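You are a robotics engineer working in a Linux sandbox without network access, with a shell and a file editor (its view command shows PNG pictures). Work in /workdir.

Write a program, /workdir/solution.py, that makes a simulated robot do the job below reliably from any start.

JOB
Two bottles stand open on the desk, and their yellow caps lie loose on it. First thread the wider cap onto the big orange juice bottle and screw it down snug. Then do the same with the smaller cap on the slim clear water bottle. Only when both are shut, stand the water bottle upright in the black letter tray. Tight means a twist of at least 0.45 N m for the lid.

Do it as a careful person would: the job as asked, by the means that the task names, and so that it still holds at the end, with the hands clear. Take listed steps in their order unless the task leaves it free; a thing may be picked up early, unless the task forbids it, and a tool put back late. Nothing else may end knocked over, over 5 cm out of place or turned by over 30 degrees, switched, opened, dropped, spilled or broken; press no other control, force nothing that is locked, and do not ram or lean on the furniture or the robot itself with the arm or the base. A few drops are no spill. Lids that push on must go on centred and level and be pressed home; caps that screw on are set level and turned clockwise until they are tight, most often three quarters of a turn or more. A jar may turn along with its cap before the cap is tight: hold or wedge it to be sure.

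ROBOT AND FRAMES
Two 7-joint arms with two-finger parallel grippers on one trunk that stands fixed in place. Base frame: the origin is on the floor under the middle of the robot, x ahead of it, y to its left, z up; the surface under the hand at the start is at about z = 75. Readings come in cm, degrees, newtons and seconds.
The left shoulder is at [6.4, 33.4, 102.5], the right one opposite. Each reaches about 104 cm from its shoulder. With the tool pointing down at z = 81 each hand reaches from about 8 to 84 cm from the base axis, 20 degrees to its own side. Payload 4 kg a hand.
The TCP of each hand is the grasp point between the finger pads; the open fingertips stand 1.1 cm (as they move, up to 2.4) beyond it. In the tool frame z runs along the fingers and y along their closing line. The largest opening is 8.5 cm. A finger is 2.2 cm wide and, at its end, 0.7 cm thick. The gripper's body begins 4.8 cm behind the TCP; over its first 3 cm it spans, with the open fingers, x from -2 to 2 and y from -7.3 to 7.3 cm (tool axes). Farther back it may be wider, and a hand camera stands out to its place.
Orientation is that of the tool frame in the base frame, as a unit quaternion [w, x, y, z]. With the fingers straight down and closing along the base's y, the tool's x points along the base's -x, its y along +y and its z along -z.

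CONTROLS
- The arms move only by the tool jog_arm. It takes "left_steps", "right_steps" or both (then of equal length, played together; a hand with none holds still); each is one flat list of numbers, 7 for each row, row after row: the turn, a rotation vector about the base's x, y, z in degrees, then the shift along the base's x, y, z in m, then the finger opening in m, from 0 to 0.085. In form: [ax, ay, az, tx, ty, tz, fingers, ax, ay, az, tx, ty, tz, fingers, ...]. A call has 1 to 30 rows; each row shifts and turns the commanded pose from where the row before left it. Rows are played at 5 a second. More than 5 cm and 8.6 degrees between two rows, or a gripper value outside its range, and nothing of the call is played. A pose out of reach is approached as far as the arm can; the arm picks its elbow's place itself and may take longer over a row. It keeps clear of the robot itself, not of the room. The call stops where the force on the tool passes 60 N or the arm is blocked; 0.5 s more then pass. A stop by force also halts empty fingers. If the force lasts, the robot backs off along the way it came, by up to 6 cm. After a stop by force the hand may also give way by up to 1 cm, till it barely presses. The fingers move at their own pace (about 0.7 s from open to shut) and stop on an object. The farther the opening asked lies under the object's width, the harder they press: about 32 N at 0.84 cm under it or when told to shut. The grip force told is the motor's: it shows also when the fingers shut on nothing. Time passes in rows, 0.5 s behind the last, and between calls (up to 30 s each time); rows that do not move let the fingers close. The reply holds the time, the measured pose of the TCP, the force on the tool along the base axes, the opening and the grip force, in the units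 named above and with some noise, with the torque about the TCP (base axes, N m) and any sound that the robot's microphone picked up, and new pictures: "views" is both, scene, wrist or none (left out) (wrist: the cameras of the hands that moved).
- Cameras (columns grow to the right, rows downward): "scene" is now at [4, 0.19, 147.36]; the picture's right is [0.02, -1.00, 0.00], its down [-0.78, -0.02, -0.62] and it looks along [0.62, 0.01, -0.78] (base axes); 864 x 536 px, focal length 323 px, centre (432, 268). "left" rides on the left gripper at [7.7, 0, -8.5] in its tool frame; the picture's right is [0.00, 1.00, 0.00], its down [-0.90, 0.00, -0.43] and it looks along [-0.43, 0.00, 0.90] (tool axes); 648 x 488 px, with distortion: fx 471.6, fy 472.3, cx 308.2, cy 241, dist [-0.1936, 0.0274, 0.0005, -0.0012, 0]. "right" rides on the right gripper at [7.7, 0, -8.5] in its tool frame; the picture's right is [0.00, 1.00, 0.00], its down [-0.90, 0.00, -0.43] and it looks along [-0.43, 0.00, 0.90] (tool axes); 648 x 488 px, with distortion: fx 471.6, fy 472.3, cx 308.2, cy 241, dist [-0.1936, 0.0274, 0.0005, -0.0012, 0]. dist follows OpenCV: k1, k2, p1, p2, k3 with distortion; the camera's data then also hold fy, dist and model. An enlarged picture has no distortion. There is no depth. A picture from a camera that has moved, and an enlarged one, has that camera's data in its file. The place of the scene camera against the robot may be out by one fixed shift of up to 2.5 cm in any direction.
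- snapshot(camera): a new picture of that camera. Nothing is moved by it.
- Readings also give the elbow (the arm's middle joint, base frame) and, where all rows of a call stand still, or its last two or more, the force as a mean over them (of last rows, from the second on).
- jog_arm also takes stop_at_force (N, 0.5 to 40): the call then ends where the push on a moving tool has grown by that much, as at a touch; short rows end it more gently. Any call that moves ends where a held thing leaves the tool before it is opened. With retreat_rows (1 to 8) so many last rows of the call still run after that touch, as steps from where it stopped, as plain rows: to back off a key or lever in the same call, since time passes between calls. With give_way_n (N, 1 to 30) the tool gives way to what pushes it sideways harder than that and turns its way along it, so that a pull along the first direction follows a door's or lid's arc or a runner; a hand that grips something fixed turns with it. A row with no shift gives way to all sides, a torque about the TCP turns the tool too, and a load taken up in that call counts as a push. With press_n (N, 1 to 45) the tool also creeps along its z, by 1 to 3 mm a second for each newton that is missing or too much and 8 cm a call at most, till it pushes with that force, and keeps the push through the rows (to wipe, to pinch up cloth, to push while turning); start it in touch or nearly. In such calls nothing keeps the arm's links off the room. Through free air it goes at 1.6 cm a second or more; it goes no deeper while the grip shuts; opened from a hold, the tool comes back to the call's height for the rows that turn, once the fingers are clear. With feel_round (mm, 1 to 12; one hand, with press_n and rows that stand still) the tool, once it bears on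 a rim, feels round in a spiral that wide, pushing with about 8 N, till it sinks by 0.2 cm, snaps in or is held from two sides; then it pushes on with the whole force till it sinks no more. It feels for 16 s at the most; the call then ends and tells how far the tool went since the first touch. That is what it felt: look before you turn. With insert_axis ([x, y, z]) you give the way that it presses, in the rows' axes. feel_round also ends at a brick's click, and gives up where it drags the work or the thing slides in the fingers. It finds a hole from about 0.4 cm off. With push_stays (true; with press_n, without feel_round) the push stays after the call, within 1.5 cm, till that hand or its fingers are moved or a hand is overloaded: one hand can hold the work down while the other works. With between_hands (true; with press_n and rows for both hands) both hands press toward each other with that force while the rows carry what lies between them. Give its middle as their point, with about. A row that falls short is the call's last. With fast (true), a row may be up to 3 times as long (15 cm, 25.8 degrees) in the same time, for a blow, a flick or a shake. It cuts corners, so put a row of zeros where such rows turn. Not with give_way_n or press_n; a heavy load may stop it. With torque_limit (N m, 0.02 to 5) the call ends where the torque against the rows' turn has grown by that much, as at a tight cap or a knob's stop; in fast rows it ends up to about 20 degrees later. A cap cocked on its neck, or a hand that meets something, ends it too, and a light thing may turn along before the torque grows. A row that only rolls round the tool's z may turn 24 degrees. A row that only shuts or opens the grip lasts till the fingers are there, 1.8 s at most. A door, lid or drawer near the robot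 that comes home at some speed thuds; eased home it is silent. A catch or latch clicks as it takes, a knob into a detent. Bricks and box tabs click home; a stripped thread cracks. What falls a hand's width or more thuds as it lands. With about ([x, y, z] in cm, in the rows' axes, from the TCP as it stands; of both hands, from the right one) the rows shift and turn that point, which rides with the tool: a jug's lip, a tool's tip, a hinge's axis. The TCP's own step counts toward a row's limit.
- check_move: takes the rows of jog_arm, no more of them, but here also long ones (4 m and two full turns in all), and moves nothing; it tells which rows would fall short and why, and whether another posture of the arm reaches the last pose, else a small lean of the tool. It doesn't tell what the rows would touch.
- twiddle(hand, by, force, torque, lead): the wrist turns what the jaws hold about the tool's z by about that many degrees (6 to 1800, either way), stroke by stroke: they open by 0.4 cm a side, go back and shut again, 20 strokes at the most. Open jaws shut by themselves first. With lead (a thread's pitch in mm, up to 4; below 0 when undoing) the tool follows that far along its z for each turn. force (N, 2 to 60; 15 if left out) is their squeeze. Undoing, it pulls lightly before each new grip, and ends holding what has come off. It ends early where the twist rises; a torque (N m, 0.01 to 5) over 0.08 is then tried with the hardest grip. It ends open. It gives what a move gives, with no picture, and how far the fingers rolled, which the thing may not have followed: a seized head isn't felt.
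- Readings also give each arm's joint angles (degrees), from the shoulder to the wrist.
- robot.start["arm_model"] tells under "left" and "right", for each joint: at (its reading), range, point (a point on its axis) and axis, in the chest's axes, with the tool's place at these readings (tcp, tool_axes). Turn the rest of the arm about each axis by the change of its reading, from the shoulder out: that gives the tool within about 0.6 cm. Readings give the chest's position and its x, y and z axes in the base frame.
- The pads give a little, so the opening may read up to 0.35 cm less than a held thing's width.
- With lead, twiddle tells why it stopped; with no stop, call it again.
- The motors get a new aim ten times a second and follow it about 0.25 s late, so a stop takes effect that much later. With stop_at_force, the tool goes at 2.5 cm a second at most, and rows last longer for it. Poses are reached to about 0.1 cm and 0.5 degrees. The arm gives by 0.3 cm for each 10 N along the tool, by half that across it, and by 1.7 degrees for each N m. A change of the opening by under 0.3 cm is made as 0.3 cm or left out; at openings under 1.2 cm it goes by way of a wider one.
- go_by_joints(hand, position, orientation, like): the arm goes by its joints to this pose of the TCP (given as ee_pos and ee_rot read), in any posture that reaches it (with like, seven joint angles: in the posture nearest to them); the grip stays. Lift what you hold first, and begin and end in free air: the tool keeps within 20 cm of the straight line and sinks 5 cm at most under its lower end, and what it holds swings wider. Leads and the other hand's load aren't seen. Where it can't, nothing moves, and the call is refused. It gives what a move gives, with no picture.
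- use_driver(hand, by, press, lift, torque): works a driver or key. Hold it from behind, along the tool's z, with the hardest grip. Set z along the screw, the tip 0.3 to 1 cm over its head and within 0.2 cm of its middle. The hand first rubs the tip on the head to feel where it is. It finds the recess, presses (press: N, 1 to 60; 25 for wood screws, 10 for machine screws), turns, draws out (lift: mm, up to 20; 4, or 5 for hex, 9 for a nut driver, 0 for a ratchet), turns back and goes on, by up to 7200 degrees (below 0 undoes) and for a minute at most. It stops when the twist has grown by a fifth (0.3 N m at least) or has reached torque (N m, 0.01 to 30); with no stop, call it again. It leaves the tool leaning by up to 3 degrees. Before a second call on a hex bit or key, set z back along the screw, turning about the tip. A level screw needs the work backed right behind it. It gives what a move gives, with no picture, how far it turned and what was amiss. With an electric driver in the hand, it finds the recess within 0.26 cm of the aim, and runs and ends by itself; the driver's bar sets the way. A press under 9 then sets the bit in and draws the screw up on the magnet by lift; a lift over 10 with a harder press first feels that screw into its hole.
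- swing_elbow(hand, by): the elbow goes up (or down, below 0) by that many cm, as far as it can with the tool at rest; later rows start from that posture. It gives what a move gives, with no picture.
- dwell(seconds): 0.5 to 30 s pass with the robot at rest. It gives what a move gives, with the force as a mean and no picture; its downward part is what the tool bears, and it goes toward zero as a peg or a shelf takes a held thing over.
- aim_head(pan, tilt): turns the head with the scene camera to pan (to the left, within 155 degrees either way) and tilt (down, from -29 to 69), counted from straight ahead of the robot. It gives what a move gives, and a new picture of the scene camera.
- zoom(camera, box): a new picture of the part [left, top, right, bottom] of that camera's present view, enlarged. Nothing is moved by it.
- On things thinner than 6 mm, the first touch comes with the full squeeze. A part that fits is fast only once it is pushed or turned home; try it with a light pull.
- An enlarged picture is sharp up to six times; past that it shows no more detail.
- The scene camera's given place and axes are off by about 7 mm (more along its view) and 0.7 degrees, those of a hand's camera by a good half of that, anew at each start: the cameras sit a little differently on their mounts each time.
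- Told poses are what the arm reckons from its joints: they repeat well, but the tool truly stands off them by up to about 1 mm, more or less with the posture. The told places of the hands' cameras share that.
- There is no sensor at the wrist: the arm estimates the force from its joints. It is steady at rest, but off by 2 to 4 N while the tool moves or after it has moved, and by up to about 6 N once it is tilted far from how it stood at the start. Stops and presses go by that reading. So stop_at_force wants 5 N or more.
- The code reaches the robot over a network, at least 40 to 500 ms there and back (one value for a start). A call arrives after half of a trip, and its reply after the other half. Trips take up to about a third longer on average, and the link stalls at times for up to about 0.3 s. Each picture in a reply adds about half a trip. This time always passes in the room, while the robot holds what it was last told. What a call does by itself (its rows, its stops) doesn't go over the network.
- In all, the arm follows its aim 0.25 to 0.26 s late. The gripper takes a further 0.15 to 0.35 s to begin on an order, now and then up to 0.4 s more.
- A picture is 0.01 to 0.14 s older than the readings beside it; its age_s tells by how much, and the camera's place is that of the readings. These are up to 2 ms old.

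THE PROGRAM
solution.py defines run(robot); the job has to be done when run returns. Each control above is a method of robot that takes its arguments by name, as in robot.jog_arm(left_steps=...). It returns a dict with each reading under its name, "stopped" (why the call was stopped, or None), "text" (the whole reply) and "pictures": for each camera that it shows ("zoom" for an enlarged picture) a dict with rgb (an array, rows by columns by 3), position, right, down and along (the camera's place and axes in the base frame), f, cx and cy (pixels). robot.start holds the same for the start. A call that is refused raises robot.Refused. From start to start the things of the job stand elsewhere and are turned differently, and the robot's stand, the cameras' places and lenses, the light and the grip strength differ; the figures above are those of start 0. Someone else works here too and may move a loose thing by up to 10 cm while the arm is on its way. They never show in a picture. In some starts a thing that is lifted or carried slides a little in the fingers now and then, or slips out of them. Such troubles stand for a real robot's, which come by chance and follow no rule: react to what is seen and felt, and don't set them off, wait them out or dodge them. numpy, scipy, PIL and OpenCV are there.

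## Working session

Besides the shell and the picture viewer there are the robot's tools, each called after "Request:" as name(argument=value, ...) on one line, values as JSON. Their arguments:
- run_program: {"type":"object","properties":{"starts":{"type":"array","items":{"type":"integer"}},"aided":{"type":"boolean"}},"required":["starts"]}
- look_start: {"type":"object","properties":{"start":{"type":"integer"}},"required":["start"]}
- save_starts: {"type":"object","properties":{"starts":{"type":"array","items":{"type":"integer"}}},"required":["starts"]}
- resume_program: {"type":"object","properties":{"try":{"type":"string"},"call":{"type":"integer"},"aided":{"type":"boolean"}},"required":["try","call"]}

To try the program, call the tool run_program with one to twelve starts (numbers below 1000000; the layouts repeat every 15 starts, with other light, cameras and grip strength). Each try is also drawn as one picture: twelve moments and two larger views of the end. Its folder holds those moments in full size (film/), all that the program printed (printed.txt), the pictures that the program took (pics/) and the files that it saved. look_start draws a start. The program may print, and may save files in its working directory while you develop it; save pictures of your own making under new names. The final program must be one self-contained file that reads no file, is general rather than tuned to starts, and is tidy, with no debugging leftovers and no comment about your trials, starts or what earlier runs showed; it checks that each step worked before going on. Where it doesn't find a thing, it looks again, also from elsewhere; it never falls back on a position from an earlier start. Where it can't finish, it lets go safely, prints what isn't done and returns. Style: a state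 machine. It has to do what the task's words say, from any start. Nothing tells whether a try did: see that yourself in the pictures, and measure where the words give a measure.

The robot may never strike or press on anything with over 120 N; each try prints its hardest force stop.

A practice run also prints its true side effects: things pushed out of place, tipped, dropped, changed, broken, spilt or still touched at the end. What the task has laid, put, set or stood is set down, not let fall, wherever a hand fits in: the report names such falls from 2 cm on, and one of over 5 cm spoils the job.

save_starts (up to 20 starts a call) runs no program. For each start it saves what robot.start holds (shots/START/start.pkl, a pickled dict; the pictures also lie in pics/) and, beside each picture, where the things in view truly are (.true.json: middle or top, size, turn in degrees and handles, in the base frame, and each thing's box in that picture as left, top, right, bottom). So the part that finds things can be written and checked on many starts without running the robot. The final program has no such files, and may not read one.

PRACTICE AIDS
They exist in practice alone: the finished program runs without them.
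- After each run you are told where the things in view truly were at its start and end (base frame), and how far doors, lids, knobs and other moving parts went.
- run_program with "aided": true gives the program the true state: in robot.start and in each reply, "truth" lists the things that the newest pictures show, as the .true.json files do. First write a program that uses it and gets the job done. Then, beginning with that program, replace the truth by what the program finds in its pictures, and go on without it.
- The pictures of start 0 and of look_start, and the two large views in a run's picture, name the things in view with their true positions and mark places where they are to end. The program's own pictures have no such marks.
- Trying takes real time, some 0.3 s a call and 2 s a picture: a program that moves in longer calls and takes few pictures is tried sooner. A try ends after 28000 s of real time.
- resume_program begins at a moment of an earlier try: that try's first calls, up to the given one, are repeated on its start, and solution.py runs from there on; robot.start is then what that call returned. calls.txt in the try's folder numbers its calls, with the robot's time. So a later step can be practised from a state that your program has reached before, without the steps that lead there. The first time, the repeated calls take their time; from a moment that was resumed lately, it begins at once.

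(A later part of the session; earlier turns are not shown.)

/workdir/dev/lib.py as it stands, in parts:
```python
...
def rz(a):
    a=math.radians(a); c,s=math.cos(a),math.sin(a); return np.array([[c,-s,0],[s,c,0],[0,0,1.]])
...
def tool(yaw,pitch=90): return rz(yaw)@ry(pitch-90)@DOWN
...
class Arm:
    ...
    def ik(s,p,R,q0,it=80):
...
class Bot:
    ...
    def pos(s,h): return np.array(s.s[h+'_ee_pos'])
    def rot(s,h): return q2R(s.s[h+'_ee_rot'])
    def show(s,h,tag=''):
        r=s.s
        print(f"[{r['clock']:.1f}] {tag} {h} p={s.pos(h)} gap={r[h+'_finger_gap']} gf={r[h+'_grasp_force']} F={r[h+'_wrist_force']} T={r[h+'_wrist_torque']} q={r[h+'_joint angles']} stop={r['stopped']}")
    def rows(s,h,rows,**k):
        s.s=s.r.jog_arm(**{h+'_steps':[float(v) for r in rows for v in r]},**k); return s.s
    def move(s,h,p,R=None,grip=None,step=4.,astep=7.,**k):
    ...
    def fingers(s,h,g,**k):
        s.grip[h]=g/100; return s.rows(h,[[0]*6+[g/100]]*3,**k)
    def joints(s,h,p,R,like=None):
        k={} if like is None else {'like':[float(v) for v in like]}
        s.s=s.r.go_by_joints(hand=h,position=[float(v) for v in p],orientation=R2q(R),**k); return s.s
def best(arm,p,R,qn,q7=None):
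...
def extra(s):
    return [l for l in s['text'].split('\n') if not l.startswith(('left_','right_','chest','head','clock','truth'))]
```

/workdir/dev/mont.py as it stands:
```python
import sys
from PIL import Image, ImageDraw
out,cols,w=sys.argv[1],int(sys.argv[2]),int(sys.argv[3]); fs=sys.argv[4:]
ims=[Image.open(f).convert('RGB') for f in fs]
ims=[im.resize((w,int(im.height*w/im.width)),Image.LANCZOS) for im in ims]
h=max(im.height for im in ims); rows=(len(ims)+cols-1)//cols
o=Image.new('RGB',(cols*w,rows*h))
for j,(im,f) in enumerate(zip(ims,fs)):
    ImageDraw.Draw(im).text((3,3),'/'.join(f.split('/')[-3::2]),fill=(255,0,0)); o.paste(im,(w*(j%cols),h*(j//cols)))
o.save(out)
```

```bash
cd /workdir; cat > solution.py <<'EOF'
import sys,os; sys.path.insert(0,'/workdir/dev')
from lib import *
def run(robot):
    b=Bot(robot); b.grip={'left':.085,'right':0}
    if b.s['left_finger_gap']<8:
        print(extra(b.s)); b.fingers('left',8.5); return
    for z in (93,92.5,92,91.5):
        b.move('left',[48.2,10.7,z],tool(-90,15))
        b.fingers('left',0); b.fingers('left',0); s=b.s; print(z,s['left_finger_gap'],s['left_grasp_force'],s['left_wrist_force'],s['left_ee_pos'],extra(s)[1:])
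        b.fingers('left',8.5)
EOF
```

```text
(no output)
```

Request:
resume_program(try="006_start0", call=32)

```text
start 0: the program ran to its end; ended at 102 s after 16 calls; force stops 0; side effects: water broken; water/cap is still touched; picture: runs/009_start0/film.png
truly, at the start (base frame, cm): orange juice bottle middle [66.1, -33.0, 85.4], turned 60.0 degrees; water bottle middle [48.2, 10.4, 85.6], turned 63.0 degrees; letter tray top [45.2, 36.9, 75.4], turned 176.0 degrees; lid middle [42.0, -34.0, 75.7], turned 90.0 degrees; lid middle [40.0, -10.0, 75.6], turned 90.0 degrees
truly, at the end (base frame, cm): orange juice bottle middle [66.1, -33.0, 85.4], turned 60.0 degrees; water bottle middle [48.2, 10.4, 85.6], turned 63.0 degrees; letter tray top [45.2, 36.9, 75.4], turned 176.0 degrees; lid middle [40.0, -10.0, 108.1], turned 90.0 degrees; letter tray middle [45.2, 36.9, 78.2], turned 176.0 degrees; lid middle [42.0, -34.0, 75.7], turned 90.0 degrees
93 3.88 31.7 [-4.2, -0.7, -0.3] [48.21, 10.77, 93.02] []
92.5 4.28 31.3 [-1.9, -0.7, 2.3] [48.19, 10.67, 92.44] []
92 4.6 31.1 [-2.1, 1.7, 1.0] [48.21, 10.68, 91.98] []
91.5 3.91 26.3 [-3.7, 2.1, 1.5] [48.23, 10.75, 91.58] []
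```

Request:
resume_program(try="006_start0", call=34)

```text
start 0: the program ran to its end; ended at 83 s after 1 calls; force stops 0; side effects: water broken; water/cap is still touched; picture: runs/010_start0/film.png
truly, at the start (base frame, cm): orange juice bottle middle [66.1, -33.0, 85.4], turned 60.0 degrees; water bottle middle [48.2, 10.4, 85.6], turned 63.0 degrees; letter tray top [45.2, 36.9, 75.4], turned 176.0 degrees; lid middle [42.0, -34.0, 75.7], turned 90.0 degrees; lid middle [40.0, -10.0, 75.6], turned 90.0 degrees
truly, at the end (base frame, cm): orange juice bottle middle [66.1, -33.0, 85.4], turned 60.0 degrees; water bottle middle [48.2, 10.3, 85.6], turned 63.0 degrees; letter tray top [45.2, 36.9, 75.4], turned 176.0 degrees; lid middle [40.0, -10.0, 108.1], turned 90.0 degrees; letter tray middle [45.2, 36.9, 78.2], turned 176.0 degrees; lid middle [42.0, -34.0, 75.7], turned 90.0 degrees
["left joints allow a turn about the tool's z of: [320.0, -150.0]"]
```

```bash
cd /workdir; cat > solution.py <<'EOF'
import sys,os; sys.path.insert(0,'/workdir/dev')
from lib import *
def tr(robot,cam='right'):
    return [(t['name'][:5],t['centre'],t['yaw'],t['tilt']) for t in robot.snapshot(camera=cam)['truth'] if 'centre' in t and t['centre'][2]>80]
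def mv(b,h,p,R,**k):
    b.move(h,p,R,**k); st=b.s['stopped']; b.rows(h,[[0]*6+[b.grip[h]]]*2)
    if st: print('STOP',st)
    if not st and np.linalg.norm(b.pos(h)-p)>0.07: b.move(h,p,R); b.rows(h,[[0]*6+[b.grip[h]]]*2)
def run(robot):
    b=Bot(robot)
    L=Arm(robot.start,'left'); Ra=Arm(robot.start,'right')
    for c,cap,az,pit,zh,yaw0 in (([66.1,-33,0],[42.,-34,0],-75,14,92.0,-20),([48.2,10.4,0],[40.,-10,0],-90,12,92.8,10)):
        c=np.array(c); cap=np.array(cap)
        R=tool(yaw0); q=Ra.ik(cap+[0,0,110],R,np.array([10,20,0,90,0,70,160.])); b.joints('right',cap+[0,0,110],R,q)
        mv(b,'right',cap+[0,0,83],R,grip=5.5); mv(b,'right',cap+[0,0,77.5],R,stop_at_force=8)
        b.fingers('right',0); b.fingers('right',0); mv(b,'right',cap+[0,0,112],R)
        RL=tool(az,pit); d=rz(az)[:,0]; p=c-d*4+[0,0,112]
        q=best(L,c+[0,0,zh],RL,np.array(b.s['left_joint angles'])); q=L.ik(p,RL,q); print(q)
        b.joints('left',p,RL,q); mv(b,'left',c-d*4+[0,0,101],RL,views='wrist'); mv(b,'left',c+[0,0,zh],RL); b.show('left')
        b.fingers('left',0); b.fingers('left',0); b.show('left')
        mv(b,'right',c+[0,0,103],R); t=[t for t in tr(robot) if t[0]!='lid' and np.linalg.norm(t[1][:2]-c[:2])<3][0]; print(t)
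        c=np.array([t[1][0],t[1][1],0]); mv(b,'right',c+[0,0,100],R)
        b.move('right',c+[0,0,96],R,stop_at_force=7,step=0.25); print(extra(b.s)); b.rows('right',[[0]*7]*6,press_n=8); b.show('right')
        for k in range(6):
            b.rows('right',[[0,0,-6,0,0,0,0]]*10,press_n=8,torque_limit=0.35,views='wrist'); s=b.s; print(k,s['right_ee_pos'],s['right_wrist_force'],s['right_wrist_torque'][2],s['left_wrist_torque'][2],extra(s)[1:])
            if b.s['stopped']: break
        for k in range(12):
            b.rows('right',[[0,0,-1.5,0,0,0,0]]*2+[[0]*7]*3); s=b.s
            print(3*k+3,'Tz',s['right_wrist_torque'][2],'L',s['left_wrist_torque'][2],s['left_finger_gap'],tr(robot) if k%4==3 else '',extra(s)[1:])
        b.fingers('right',5.2); s=b.s; print('open',s['right_wrist_torque'][2],s['left_wrist_torque'][2]); mv(b,'right',c+[0,0,112],b.rot('right')); mv(b,'right',[40,-50,115],b.rot('right'))
        b.fingers('left',8.5); mv(b,'left',c-d*4+[0,0,101],RL); mv(b,'left',p,RL)
        if az==-75: mv(b,'left',[50,20,115],tool(-90,30))
EOF
```

```text
(no output)
```

Request:
run_program(starts=[0], aided=true)

```text
start 0: the program ran to its end; ended at 230 s after 126 calls; force stops 0; side effects: none; picture: runs/011_start0/film.png
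truly, at the start (base frame, cm): orange juice bottle middle [66.1, -33.0, 85.4], turned 60.0 degrees; water bottle middle [48.2, 10.4, 85.6], turned 63.0 degrees; letter tray top [45.2, 36.9, 75.4], turned 176.0 degrees; lid middle [42.0, -34.0, 75.7], turned 90.0 degrees; lid middle [40.0, -10.0, 75.6], turned 90.0 degrees
truly, at the end (base frame, cm): orange juice bottle middle [66.1, -32.7, 85.4], turned 28.0 degrees; water bottle middle [48.1, 10.5, 85.6], turned 38.0 degrees; letter tray top [45.2, 36.9, 75.4], turned 176.0 degrees; lid middle [48.1, 10.5, 96.0], turned 155.0 degrees; lid middle [66.1, -32.7, 95.4], turned 157.0 degrees; letter tray middle [45.2, 36.9, 78.2], turned 176.0 degrees
 -0.19 4.92  []
12 Tz 0.67 L -0.19 4.92 [('orang', [66.1, -32.9, 85.4], 50.0, 0), ('water', [48.2, 10.4, 85.6], 63.0, 0), ('lid', [66.1, -32.9, 95.4], 180.0, 0)] []
15 Tz 0.73 L -0.07 4.85  []
18 Tz 0.53 L 0.11 4.71  []
21 Tz 0.39 L 0.07 4.6  []
24 Tz 0.34 L -0.04 4.48 [('orang', [66.1, -32.9, 85.4], 38.0, 0), ('water', [48.2, 10.4, 85.6], 63.0, 0), ('lid', [66.1, -32.9, 95.4], 167.0, 0)] []
27 Tz 0.43 L -0.12 4.35  []
30 Tz 0.59 L -0.19 4.28  []
33 Tz 0.65 L -0.2 4.24  []
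36 Tz 0.59 L -0.25 4.16 [('orang', [66.1, -32.8, 85.4], 27.0, 0), ('water', [48.2, 10.4, 85.6], 63.0, 0), ('lid', [66.1, -32.8, 95.4], 156.0, 0)] []
open 0.14 0.53
[-11.11  28.77   6.34 103.09 -72.17  96.01 -45.13]
[160.8]  left p=[48.17 10.39 92.82] gap=8.51 gf=0.1 F=[-2.7, 0.9, 1.3] T=[0.5, -0.07, 0.53] q=[-8.5, 51.0, 2.9, 110.2, -77.1, 84.1, -18.5] stop=None
[164.4]  left p=[48.18 10.39 92.83] gap=3.95 gf=32.1 F=[-2.3, 1.1, 1.2] T=[0.5, -0.02, 0.46] q=[-8.5, 51.0, 2.9, 110.1, -77.1, 84.1, -18.6] stop=None
('water', [48.2, 10.4, 85.7], 63.0, 0)
["right joints allow a turn about the tool's z of: [340.0, -40.0]", "stopped in row 11 (right hand): the force on the tool changed by as much as was asked; the commanded pose now lies on the row's line, as far along as the tool got"]
[177.2]  right p=[48.18 10.39 98.16] gap=3.12 gf=31.9 F=[-0.1, -0.7, 7.1] T=[0.0, -0.05, 0.06] q=[41.1, 44.8, -11.2, 52.1, 7.8, 83.7, 140.1] stop=None
0 [48.15, 10.46, 98.11] [0.5, -1.3, 7.6] 0.1 0.6 []
1 [48.23, 10.45, 98.02] [-0.2, -0.5, 7.5] 0.09 0.41 []
2 [48.28, 10.42, 97.96] [2.5, -1.4, 8.4] 0.04 0.51 []
3 [48.26, 10.36, 97.89] [1.1, -1.2, 8.1] 0.02 0.07 []
4 [48.23, 10.37, 97.87] [0.2, -2.1, 0.7] -0.02 0.45 ['stopped in row 5 (right hand): the torque grew by the amount asked; the commanded pose is now the measured one']
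3 Tz 0.45 L -0.03 3.88  []
6 Tz 0.36 L 0.01 3.84  []
9 Tz 0.41 L 0.03 3.8  []
12 Tz 0.27 L -0.06 3.72 [('orang', [66.1, -32.7, 85.4], 28.0, 0), ('water', [48.2, 10.5, 85.7], 52.0, 0), ('lid', [48.2, 10.5, 96.0], 176.0, 0)] []
15 Tz 0.2 L 0.01 3.69  []
18 Tz 0.38 L -0.05 3.65  []
21 Tz 0.44 L -0.18 3.65  []
24 Tz 0.27 L -0.1 3.65 [('orang', [66.1, -32.7, 85.4], 28.0, 0), ('water', [48.2, 10.5, 85.7], 47.0, 0), ('lid', [48.1, 10.5, 96.0], 165.0, 0)] []
27 Tz 0.59 L -0.13 3.59  []
30 Tz 0.57 L -0.03 3.59  []
33 Tz 0.58 L -0.12 3.55  []
36 Tz 0.73 L -0.28 3.51 [('orang', [66.1, -32.7, 85.4], 28.0, 0), ('water', [48.1, 10.5, 85.7], 37.0, 0), ('lid', [48.1, 10.5, 96.0], 153.0, 0)] []
open 0.05 0.23
```

```bash
cd /workdir; cut -c1-220 runs/011_start0/printed.txt | head -16; python3 dev/mont.py pics/a.png 3 500 $(ls runs/011_start0/pics/*left.png | grep -v 000_) $(ls runs/011_start0/pics/*right.png | sed -n '4p;6p;14p;16p')
```

```text
[ 36.23  48.57   7.59  61.65  83.79 -44.15 104.24]
[42.3]  left p=[ 66.12 -33.    91.96] gap=8.51 gf=0.1 F=[-2.5, -0.4, 1.9] T=[0.69, 0.1, 0.37] q=[36.2, 67.8, 2.4, 59.2, 66.1, -43.4, 129.9] stop=None
[45.5]  left p=[ 66.11 -33.    91.99] gap=5.72 gf=31.0 F=[-2.3, -0.5, 2.2] T=[0.71, 0.08, 0.38] q=[36.2, 67.8, 2.4, 59.2, 66.1, -43.4, 129.9] stop=None
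('orang', [66.1, -33.0, 85.4], 60.0, 0)
["right joints allow a turn about the tool's z of: [360.0, -20.0]", "stopped in row 14 (right hand): the force on the tool changed by as much as was asked; the commanded pose now lies on the row's line, as far along as t
[57.7]  right p=[ 66.12 -33.02  97.46] gap=4.05 gf=32.0 F=[-1.0, -0.5, 7.4] T=[-0.18, 0.04, 0.03] q=[-3.9, 44.0, -8.8, 54.5, 6.1, 81.8, 156.9] stop=None
0 [66.15, -33.01, 97.4] [-1.8, -0.2, 7.4] 0.07 0.25 []
1 [66.14, -33.02, 97.35] [0.8, -0.2, 6.4] 0.05 0.15 []
2 [66.16, -33.05, 97.26] [0.1, 0.5, 6.7] 0.09 0.13 []
3 [66.14, -33.05, 97.19] [-1.2, -1.4, 9.0] 0.08 0.14 []
4 [66.12, -32.95, 97.2] [2.1, -0.9, -0.2] -0.23 0.13 ['stopped in row 5 (right hand): the torque grew by the amount asked; the commanded pose is now the measured one']
3 Tz 0.3 L -0.21 5.04  []
6 Tz 0.45 L -0.17 4.96  []
9 Tz 0.78 L -0.19 4.92  []
12 Tz 0.67 L -0.19 4.92 [('orang', [66.1, -32.9, 85.4], 50.0, 0), ('water', [48.2, 10.4, 85.6], 63.0, 0), ('lid', [66.1, -32.9, 95.4], 180.0, 0)] []
15 Tz 0.73 L -0.07 4.85  []
```

View /workdir/pics/a.png

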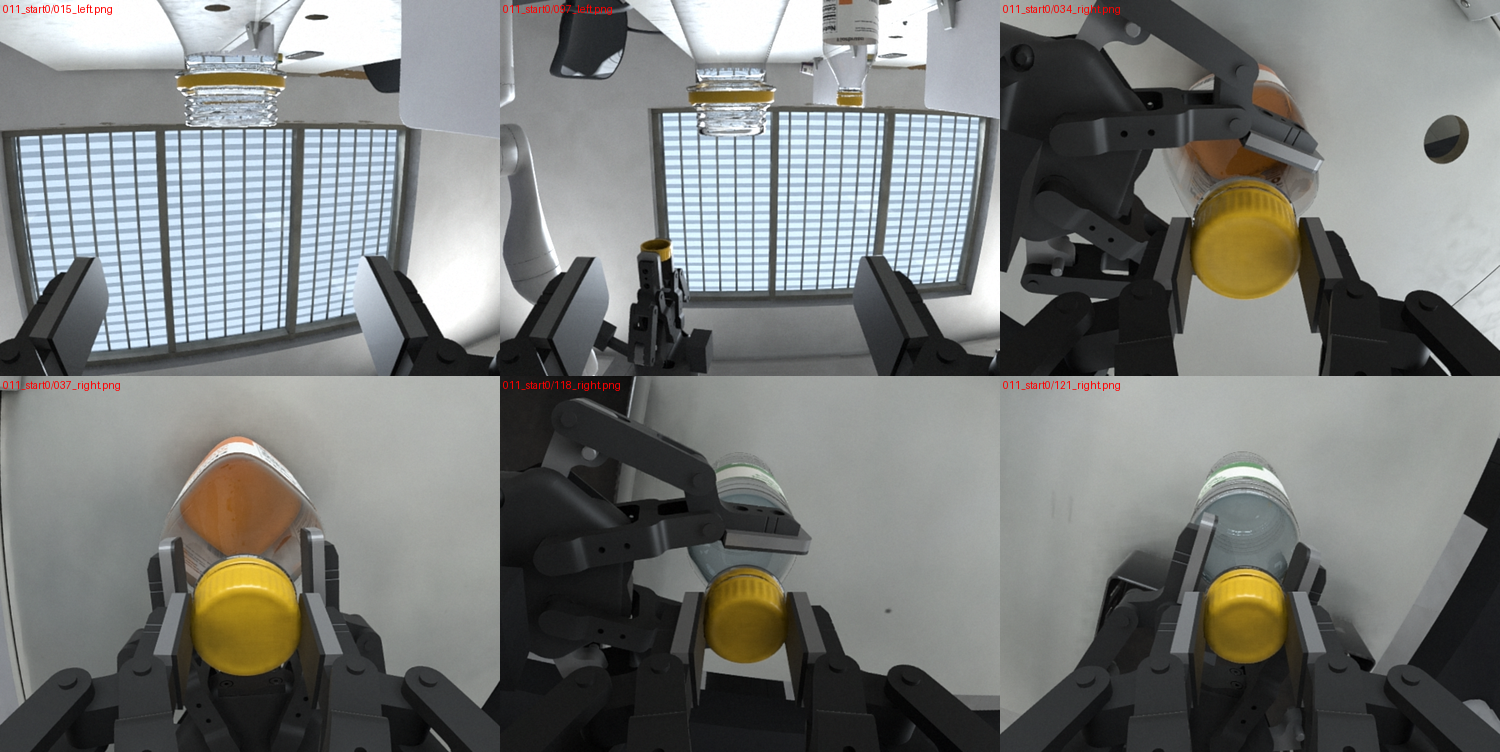

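```bash
cd /workdir; python3 - <<'EOF'
s=open('solution.py').read()
s=s.replace("-75,14,92.0,-20","-75,14,91.0,-20").replace("-90,12,92.8,10","-90,12,92.6,10")
s=s.replace("b.fingers('left',0); b.fingers('left',0); b.show('left')","b.fingers('left',0); b.fingers('left',0); b.show('left'); b.rows('left',[[0]*7]*10,press_n=28 if az==-75 else 18,insert_axis=[0,0,-1]); b.show('left'); print(extra(b.s))")
s=s.replace("s['left_finger_gap'],tr(robot)","s['left_finger_gap'],s['left_ee_pos'][2],s['left_wrist_force'][2],tr(robot)").replace(",views='wrist'","").replace("for t in robot.snapshot(camera=cam)['truth'] if 'centre' in t and t['centre'][2]>80","for t in robot.snapshot(camera=cam)['truth'] if 'centre' in t and t['centre'][2]>80")
s=s.replace("tr(robot) if k%4==3 else ''","[(t[0],t[2],t[3]) for t in tr(robot) if abs(t[1][0]-c[0])<3] if k%3==2 else ''")
open('solution.py','w').write(s)
EOF
```

```text
(no output)
```

Request:
run_program(starts=[0], aided=true)

```text
start 0: the program ran to its end; ended at 243 s after 136 calls; force stops 0; side effects: none; picture: runs/012_start0/film.png
truly, at the start (base frame, cm): orange juice bottle middle [66.1, -33.0, 85.4], turned 60.0 degrees; water bottle middle [48.2, 10.4, 85.6], turned 63.0 degrees; letter tray top [45.2, 36.9, 75.4], turned 176.0 degrees; lid middle [42.0, -34.0, 75.7], turned 90.0 degrees; lid middle [40.0, -10.0, 75.6], turned 90.0 degrees
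truly, at the end (base frame, cm): orange juice bottle middle [66.4, -33.0, 85.4], turned 47.0 degrees; water bottle middle [48.1, 10.5, 85.6], turned 41.0 degrees; letter tray top [45.2, 36.9, 75.4], turned 176.0 degrees; lid middle [48.1, 10.5, 96.0], turned 157.0 degrees; lid middle [66.4, -33.0, 95.4], turned 160.0 degrees; letter tray middle [45.2, 36.9, 78.2], turned 176.0 degrees
s so far: 1']
33 Tz 0.9 L -0.71 5.97 91.7 8.2  ['stops so far: 1']
36 Tz 0.73 L -0.28 5.87 91.82 7.7 [('orang', 45.0, 1), ('lid', 159.0, 1)] ['stops so far: 1']
open -0.15 0.43
[-11.05  28.77   6.44 103.1  -72.19  96.04 -45.12]
[172.1]  left p=[48.18 10.41 92.66] gap=8.51 gf=0.1 F=[-3.1, 1.8, 1.3] T=[0.36, -0.09, 0.43] q=[-8.0, 50.9, 3.5, 110.3, -77.3, 84.1, -18.3] stop=None
[175.5]  left p=[48.13 10.42 92.67] gap=4.08 gf=31.8 F=[-2.2, 1.8, 2.4] T=[0.59, -0.08, 0.38] q=[-8.1, 50.8, 3.4, 110.5, -77.4, 84.1, -18.0] stop=None
[178.1]  left p=[48.2  10.41 92.66] gap=4.08 gf=31.6 F=[-3.0, 2.4, 18.3] T=[0.66, 0.22, 0.35] q=[-8.1, 51.2, 3.3, 110.1, -77.3, 84.3, -18.2] stop=None
["left joints allow a turn about the tool's z of: [310.0, -160.0]", 'stops so far: 1']
('water', [48.2, 10.4, 85.7], 63.0, 0)
["right joints allow a turn about the tool's z of: [340.0, -40.0]", 'stops so far: 1', "stopped in row 10 (right hand): the force on the tool changed by as much as was asked; the commanded pose now lies on the row's line, as far along as the tool got"]
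[189.2]  right p=[48.18 10.37 98.13] gap=3.12 gf=31.8 F=[-0.6, -2.6, 7.1] T=[-0.21, 0.03, 0.01] q=[41.3, 44.6, -10.6, 52.4, 7.4, 83.4, 140.1] stop=None
0 [48.21, 10.4, 98.05] [0.3, -2.6, 6.2] -0.05 0.36 ['stops so far: 1']
1 [48.23, 10.41, 97.99] [-2.2, -2.0, 8.0] -0.02 0.47 ['stops so far: 1']
2 [48.25, 10.37, 97.91] [-0.2, -0.1, 7.3] 0.13 0.47 ['stops so far: 1']
3 [48.23, 10.35, 97.83] [-2.1, -1.9, 7.8] 0.01 0.36 ['stops so far: 1']
4 [48.22, 10.33, 97.81] [1.2, -1.2, 1.5] -0.36 0.6 ['stops so far: 1', 'stopped in row 4 (right hand): the torque grew by the amount asked; the commanded pose is now the measured one']
3 Tz 0.4 L 0.14 4.01 92.71 3.2  ['stops so far: 1']
6 Tz 0.48 L 0.01 4.01 92.73 3.3  ['stops so far: 1']
9 Tz 0.38 L 0.01 4.01 92.75 3.5 [('water', 61.0, 0), ('lid', -178.0, 0)] ['stops so far: 1']
12 Tz 0.32 L -0.01 3.95 92.79 4.0  ['stops so far: 1']
15 Tz 0.12 L 0.11 3.91 92.84 4.8  ['stops so far: 1']
18 Tz 0.27 L 0.38 3.84 92.9 5.2 [('water', 53.0, 0), ('lid', 174.0, 0)] ['stops so far: 1']
21 Tz 0.33 L 0.28 3.8 92.95 6.6  ['stops so far: 1']
24 Tz 0.37 L 0.09 3.76 92.97 7.2  ['stops so far: 1']
27 Tz 0.47 L 0.05 3.76 92.98 7.1 [('water', 48.0, 0), ('lid', 165.0, 0)] ['stops so far: 1']
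30 Tz 0.55 L -0.08 3.72 93.0 7.1  ['stops so far: 1']
33 Tz 0.43 L 0.09 3.72 93.05 8.2  ['stops so far: 1']
36 Tz 0.39 L 0.15 3.69 93.09 9.0 [('water', 40.0, 0), ('lid', 156.0, 0)] ['stops so far: 1']
open -0.16 0.26
```

```bash
cd /workdir; cut -c1-170 runs/012_start0/printed.txt | head -24
```

```text
[ 36.09  48.56   7.26  61.65  83.97 -44.   104.27]
[44.0]  left p=[ 66.08 -32.94  90.98] gap=8.51 gf=0.0 F=[-2.1, 0.3, 0.7] T=[0.5, 0.01, 0.32] q=[35.8, 68.7, 1.8, 58.8, 66.4, -43.4, 130.5] stop=None
[47.0]  left p=[ 66.08 -32.92  91.  ] gap=6.73 gf=30.4 F=[-2.2, 0.3, 1.2] T=[0.51, -0.01, 0.3] q=[35.8, 68.7, 1.8, 58.9, 66.4, -43.5, 130.5] stop=None
[50.0]  left p=[ 66.28 -33.25  91.04] gap=6.73 gf=30.8 F=[-2.2, -0.3, 5.0] T=[0.78, 0.18, 0.3] q=[35.3, 70.2, 1.1, 57.8, 64.4, -45.2, 132.7] stop=stopped in row 10 (left 
["left joints allow a turn about the tool's z of: [50.0, -310.0]", 'stops so far: 1', 'stopped in row 10 (left hand): the arm was blocked; the commanded pose is now the m
('orang', [66.3, -33.3, 85.5], 60.0, 1)
["right joints allow a turn about the tool's z of: [360.0, -20.0]", 'stops so far: 1', "stopped in row 10 (right hand): the force on the tool changed by as much as was as
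[62.8]  right p=[ 66.29 -33.29  98.36] gap=4.05 gf=32.1 F=[-0.9, -0.7, 6.9] T=[-0.01, -0.28, 0.18] q=[-4.9, 44.2, -11.3, 52.9, 8.3, 83.3, 155.8] stop=None
0 [66.27, -33.32, 97.41] [-1.0, 0.9, 6.0] -0.02 0.31 ['stops so far: 1']
1 [66.3, -33.35, 97.36] [-2.1, 0.1, 7.9] 0.06 0.31 ['stops so far: 1']
2 [66.31, -33.32, 97.28] [-1.8, -0.9, 7.3] 0.04 0.29 ['stops so far: 1']
3 [66.35, -33.38, 97.23] [-3.3, -1.3, 7.1] -0.03 0.27 ['stops so far: 1']
4 [66.31, -33.4, 97.2] [-0.8, 0.2, -0.3] -0.4 0.62 ['stops so far: 1', 'stopped in row 5 (right hand): the torque grew by the amount asked; the commanded pose is now the 
3 Tz 0.32 L 0.01 6.52 91.17 5.4  ['stops so far: 1']
6 Tz 0.61 L 0.02 6.48 91.23 5.3  ['stops so far: 1']
9 Tz 0.51 L -0.12 6.29 91.42 5.0 [('orang', 55.0, 0), ('lid', -177.0, 0)] ['stops so far: 1']
12 Tz 0.43 L 0.0 6.08 91.59 8.1  ['stops so far: 1']
15 Tz 0.55 L -0.41 6.08 91.61 6.9  ['stops so far: 1']
18 Tz 0.72 L -0.51 6.08 91.61 7.0 [('orang', 52.0, 1), ('lid', 174.0, 1)] ['stops so far: 1']
21 Tz 0.74 L -0.59 6.08 91.61 7.1  ['stops so far: 1']
24 Tz 0.7 L -0.63 6.04 91.61 7.1  ['stops so far: 1']
27 Tz 0.85 L -0.62 6.04 91.62 7.2 [('orang', 51.0, 1), ('lid', 166.0, 1)] ['stops so far: 1']
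30 Tz 0.95 L -0.66 6.04 91.64 7.9  ['stops so far: 1']
33 Tz 0.9 L -0.71 5.97 91.7 8.2  ['stops so far: 1']
```

```bash
cd /workdir; grep -nE " 17[5-9]\.| 18[0-9]\.| 4[4-9]\.| 50\." runs/012_start0/calls.txt | cut -d: -f2 | tr '\n' ';'; cat > solution.py <<'EOF'
import sys,os; sys.path.insert(0,'/workdir/dev')
from lib import *
def tr(robot,c):
    T=[t for t in robot.snapshot(camera='right')['truth'] if 'centre' in t and t['centre'][2]>80 and abs(t['centre'][0]-c[0])<3]
    bt=[t for t in T if t['name']!='lid'][0]; l=[t for t in T if t['name']=='lid'][0]
    return bt['centre'][:2],bt['yaw'],bt['tilt'],(bt['yaw']-l['yaw'])%360
def run(robot):
    b=Bot(robot); b.grip={'left':0,'right':0}; R=b.rot('right'); c=b.pos('left')*[1,1,0]
    b.rows('left',[[0]*7]*10,press_n=22,insert_axis=[0,0,-1],push_stays=True); b.show('left'); print(extra(b.s))
    b.move('right',c+[0,0,103],R); b.rows('right',[[0]*7]*2); b.move('right',c+[0,0,100],R); b.rows('right',[[0]*7]*2)
    b.move('right',c+[0,0,96],R,stop_at_force=7,step=0.25); b.rows('right',[[0]*7]*6,press_n=8); b.show('right'); b.show('left'); print(tr(robot,c))
    b.rows('right',[[0,0,-8,0,0,0,0]]*29,press_n=8)
    for k in range(24):
        b.rows('right',[[0,0,-1.5,0,0,0,0]]*2+[[0]*7]*2); s=b.s; S=[s]+[robot.dwell(seconds=.5) for _ in range(3)]
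        print(3*k+235,'Tz %.2f L %.2f'%(np.mean([s['right_wrist_torque'][2] for s in S]),np.mean([s['left_wrist_torque'][2] for s in S])),s['left_finger_gap'],s['left_wrist_force'][2],s['right_wrist_force'][2],tr(robot,c) if k%2 else '')
EOF
```

```text
16 44.0 s jog_arm;17 45.8 s jog_arm;18 47.0 s jog_arm;19 50.0 s jog_arm;91 175.5 s jog_arm;92 178.1 s jog_arm;93 180.1 s jog_arm;94 181.0 s jog_arm;95 181.8 s jog_arm;96 182.8 s jog_arm;97 182.9 s snapshot;98 183.9 s jog_arm;99 184.9 s jog_arm;100 187.4 s jog_arm;101 189.2 s jog_arm;
```

Request:
resume_program(try="012_start0", call=91, aided=true)

```text
start 0: the program ran to its end; ended at 307 s after 117 calls; force stops 0; side effects: water is still touched; water/cap is still touched; picture: runs/013_start0/film.png
truly, at the start (base frame, cm): orange juice bottle middle [66.1, -33.0, 85.4], turned 60.0 degrees; water bottle middle [48.2, 10.4, 85.6], turned 63.0 degrees; letter tray top [45.2, 36.9, 75.4], turned 176.0 degrees; lid middle [42.0, -34.0, 75.7], turned 90.0 degrees; lid middle [40.0, -10.0, 75.6], turned 90.0 degrees
truly, at the end (base frame, cm): orange juice bottle middle [66.4, -33.0, 85.4], turned 47.0 degrees; water bottle middle [48.0, 10.6, 85.6], turned 40.0 degrees; letter tray top [45.2, 36.9, 75.4], turned 176.0 degrees; lid middle [48.0, 10.6, 96.0], turned 156.0 degrees; letter tray middle [45.2, 36.9, 78.2], turned 176.0 degrees
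[178.1]  left p=[48.21 10.42 92.66] gap=4.08 gf=30.9 F=[-2.8, 4.4, 22.2] T=[0.61, 0.3, 0.42] q=[-8.2, 51.3, 3.3, 110.0, -77.3, 84.4, -18.2] stop=None
["left joints allow a turn about the tool's z of: [310.0, -160.0]", 'stops so far: 1']
[186.9]  right p=[48.18 10.36 98.11] gap=3.12 gf=32.3 F=[0.4, -1.6, 6.9] T=[-0.12, -0.06, 0.13] q=[41.5, 44.6, -10.7, 52.4, 7.9, 83.5, 139.9] stop=None
[186.9]  left p=[48.23 10.37 92.65] gap=4.08 gf=31.6 F=[-1.0, 3.4, 21.4] T=[0.42, 0.12, 0.16] q=[-8.2, 51.4, 3.2, 110.0, -77.4, 84.4, -18.0] stop=None
([48.2, 10.4], 63.0, 0, 334.0)
235 Tz 0.03 L 0.38 4.08 21.2 6.6 
238 Tz -0.01 L 0.53 4.08 20.6 6.9 ([48.2, 10.4], 63.0, 0, 212.0)
241 Tz 0.03 L 0.34 4.08 21.0 7.1 
244 Tz -0.01 L 0.56 4.05 20.5 5.3 ([48.2, 10.4], 63.0, 0, 218.0)
247 Tz 0.02 L 0.51 4.08 21.0 4.8 
250 Tz 0.10 L 0.24 4.08 20.5 5.7 ([48.2, 10.4], 63.0, 0, 224.0)
253 Tz 0.02 L 0.35 4.05 20.9 4.5 
256 Tz 0.12 L 0.35 4.05 20.7 6.1 ([48.2, 10.4], 63.0, 0, 229.0)
259 Tz 0.22 L 0.20 4.05 20.4 6.6 
262 Tz 0.20 L 0.13 4.05 20.6 5.4 ([48.2, 10.4], 62.0, 0, 233.0)
265 Tz 0.27 L 0.14 4.05 20.6 3.1 
268 Tz 0.43 L 0.04 4.05 20.4 6.4 ([48.2, 10.4], 62.0, 0, 238.0)
271 Tz 0.46 L -0.01 4.05 21.0 6.2 
274 Tz 0.47 L 0.06 4.05 21.4 6.2 ([48.2, 10.4], 62.0, 0, 244.0)
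277 Tz 0.49 L 0.12 4.05 21.9 5.0 
280 Tz 0.57 L 0.09 4.05 21.8 4.7 ([48.0, 10.4], 57.0, 0, 244.0)
283 Tz 0.72 L 0.07 4.01 22.9 7.2 
286 Tz 0.54 L 0.14 3.95 22.7 5.9 ([47.9, 10.5], 51.0, 0, 243.0)
289 Tz 0.40 L 0.01 3.91 22.8 6.1 
292 Tz 0.68 L -0.18 3.91 22.9 5.7 ([47.9, 10.6], 47.0, 0, 244.0)
295 Tz 0.68 L -0.16 3.91 22.8 4.2 
298 Tz 0.66 L -0.15 3.91 22.9 3.7 ([48.0, 10.6], 43.0, 0, 244.0)
301 Tz 0.61 L 0.03 3.91 21.1 4.8 
304 Tz 0.61 L 0.01 3.91 21.4 5.3 ([48.0, 10.6], 40.0, 0, 244.0)
```

```bash
cd /workdir; cut -c1-200 runs/013_start0/printed.txt | head -8
```

```text
[178.1]  left p=[48.21 10.42 92.66] gap=4.08 gf=30.9 F=[-2.8, 4.4, 22.2] T=[0.61, 0.3, 0.42] q=[-8.2, 51.3, 3.3, 110.0, -77.3, 84.4, -18.2] stop=None
["left joints allow a turn about the tool's z of: [310.0, -160.0]", 'stops so far: 1']
[186.9]  right p=[48.18 10.36 98.11] gap=3.12 gf=32.3 F=[0.4, -1.6, 6.9] T=[-0.12, -0.06, 0.13] q=[41.5, 44.6, -10.7, 52.4, 7.9, 83.5, 139.9] stop=None
[186.9]  left p=[48.23 10.37 92.65] gap=4.08 gf=31.6 F=[-1.0, 3.4, 21.4] T=[0.42, 0.12, 0.16] q=[-8.2, 51.4, 3.2, 110.0, -77.4, 84.4, -18.0] stop=None
([48.2, 10.4], 63.0, 0, 334.0)
235 Tz 0.03 L 0.38 4.08 21.2 6.6 
238 Tz -0.01 L 0.53 4.08 20.6 6.9 ([48.2, 10.4], 63.0, 0, 212.0)
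241 Tz 0.03 L 0.34 4.08 21.0 7.1 
```

```bash
cd /workdir; cat > solution.py <<'EOF'
import sys,os; sys.path.insert(0,'/workdir/dev')
from lib import *
def run(robot):
    b=Bot(robot); b.grip={'left':0,'right':0}
    def sh(t):
        s=b.s; print(t,s['left_ee_pos'],s['left_ee_rot'],s['left_finger_gap'],s['left_wrist_force'],s['left_wrist_torque'],s['left_elbow'],s['stopped'])
    sh('start')
    for k in range(8):
        b.rows('left',[[0,0,0,0,0,-0.001,0]]+[[0]*7]*2); sh(k)
    robot.snapshot(camera='scene')
    b.rows('left',[[0,0,0,0,0,0.008,0]]+[[0]*7]*2); sh('up')
    for k in range(3):
        b.rows('left',[[0]*7]*5,press_n=18,insert_axis=[0,0,-1],push_stays=True); sh('press')
    print([t for t in robot.snapshot(camera='right')['truth'] if 'bottle' in t['name']])
EOF
```

```text
(no output)
```

Request:
resume_program(try="012_start0", call=18, aided=true)

```text
start 0: the program ran to its end; ended at 63 s after 14 calls; force stops 0; side effects: juice is still touched; juice/cap is still touched; picture: runs/014_start0/film.png
truly, at the start (base frame, cm): orange juice bottle middle [66.1, -33.0, 85.4], turned 60.0 degrees; water bottle middle [48.2, 10.4, 85.6], turned 63.0 degrees; letter tray top [45.2, 36.9, 75.4], turned 176.0 degrees; lid middle [42.0, -34.0, 75.7], turned 90.0 degrees; lid middle [40.0, -10.0, 75.6], turned 90.0 degrees
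truly, at the end (base frame, cm): orange juice bottle middle [66.2, -33.1, 85.4], turned 60.0 degrees; water bottle middle [48.2, 10.4, 85.6], turned 63.0 degrees; letter tray top [45.2, 36.9, 75.4], turned 176.0 degrees; lid middle [42.0, -34.0, 110.2], turned 90.0 degrees; lid middle [40.0, -10.0, 75.6], turned 90.0 degrees
start [66.11, -32.95, 91.0] [0.488, 0.48, 0.625, -0.375] 6.73 [-2.2, 0.3, 1.2] [0.51, -0.01, 0.3] [38.1, 10.5, 117.68] None
0 [66.11, -32.95, 91.01] [0.488, 0.48, 0.625, -0.375] 6.73 [-2.2, 0.4, 2.9] [0.49, 0.1, 0.28] [38.1, 10.5, 117.68] None
1 [66.11, -32.95, 91.01] [0.488, 0.481, 0.625, -0.375] 6.73 [-2.6, 0.6, 4.1] [0.54, -0.04, 0.33] [38.1, 10.5, 117.68] None
2 [66.11, -32.95, 91.01] [0.489, 0.481, 0.624, -0.376] 6.73 [-2.5, 0.9, 4.7] [0.42, -0.03, 0.32] [38.1, 10.5, 117.68] None
3 [66.11, -32.95, 91.01] [0.489, 0.481, 0.624, -0.376] 6.73 [-2.9, 1.2, 5.6] [0.54, 0.01, 0.3] [38.2, 10.49, 117.71] None
4 [66.11, -32.95, 91.01] [0.489, 0.481, 0.623, -0.376] 6.73 [-3.2, 1.7, 6.4] [0.49, 0.03, 0.29] [38.2, 10.49, 117.71] None
5 [66.11, -32.95, 91.01] [0.489, 0.481, 0.623, -0.376] 6.73 [-3.5, 1.9, 7.2] [0.51, 0.05, 0.32] [38.21, 10.49, 117.59] None
6 [66.11, -32.95, 91.01] [0.489, 0.48, 0.623, -0.377] 6.73 [-3.7, 2.2, 8.0] [0.52, 0.07, 0.31] [38.21, 10.49, 117.59] None
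7 [66.12, -32.96, 91.01] [0.49, 0.48, 0.622, -0.377] 6.73 [-3.7, 2.3, 8.7] [0.5, 0.09, 0.31] [38.21, 10.49, 117.59] None
up [66.11, -32.96, 91.02] [0.489, 0.48, 0.624, -0.375] 6.73 [-2.7, 1.0, 3.4] [0.45, -0.04, 0.29] [38.09, 10.5, 117.68] None
press [66.16, -33.01, 91.02] [0.493, 0.478, 0.62, -0.38] 6.73 [-4.8, 4.8, 17.0] [0.57, 0.24, 0.35] [38.3, 10.49, 117.28] None
press [66.17, -33.03, 91.02] [0.494, 0.478, 0.619, -0.38] 6.69 [-4.7, 4.0, 18.2] [0.56, 0.3, 0.25] [38.4, 10.5, 117.19] None
press [66.21, -33.06, 91.03] [0.493, 0.477, 0.619, -0.381] 6.69 [-4.5, 3.5, 18.1] [0.59, 0.39, 0.22] [38.4, 10.5, 117.19] None
[{'name': 'orange juice bottle', 'centre': [66.2, -33.1, 85.4], 'size': [8.2, 8.2, 20.8], 'yaw': 60.0, 'tilt': 1, 'foot_top_z': [75.0, 95.9]}, {'name': 'water bottle', 'centre': [48.2, 10.4, 85.6], 'size': [6.4, 6.4, 21.3], 'yaw': 63.0, 'tilt': 0, 'foot_top_z': [75.0, 96.3]}]
```

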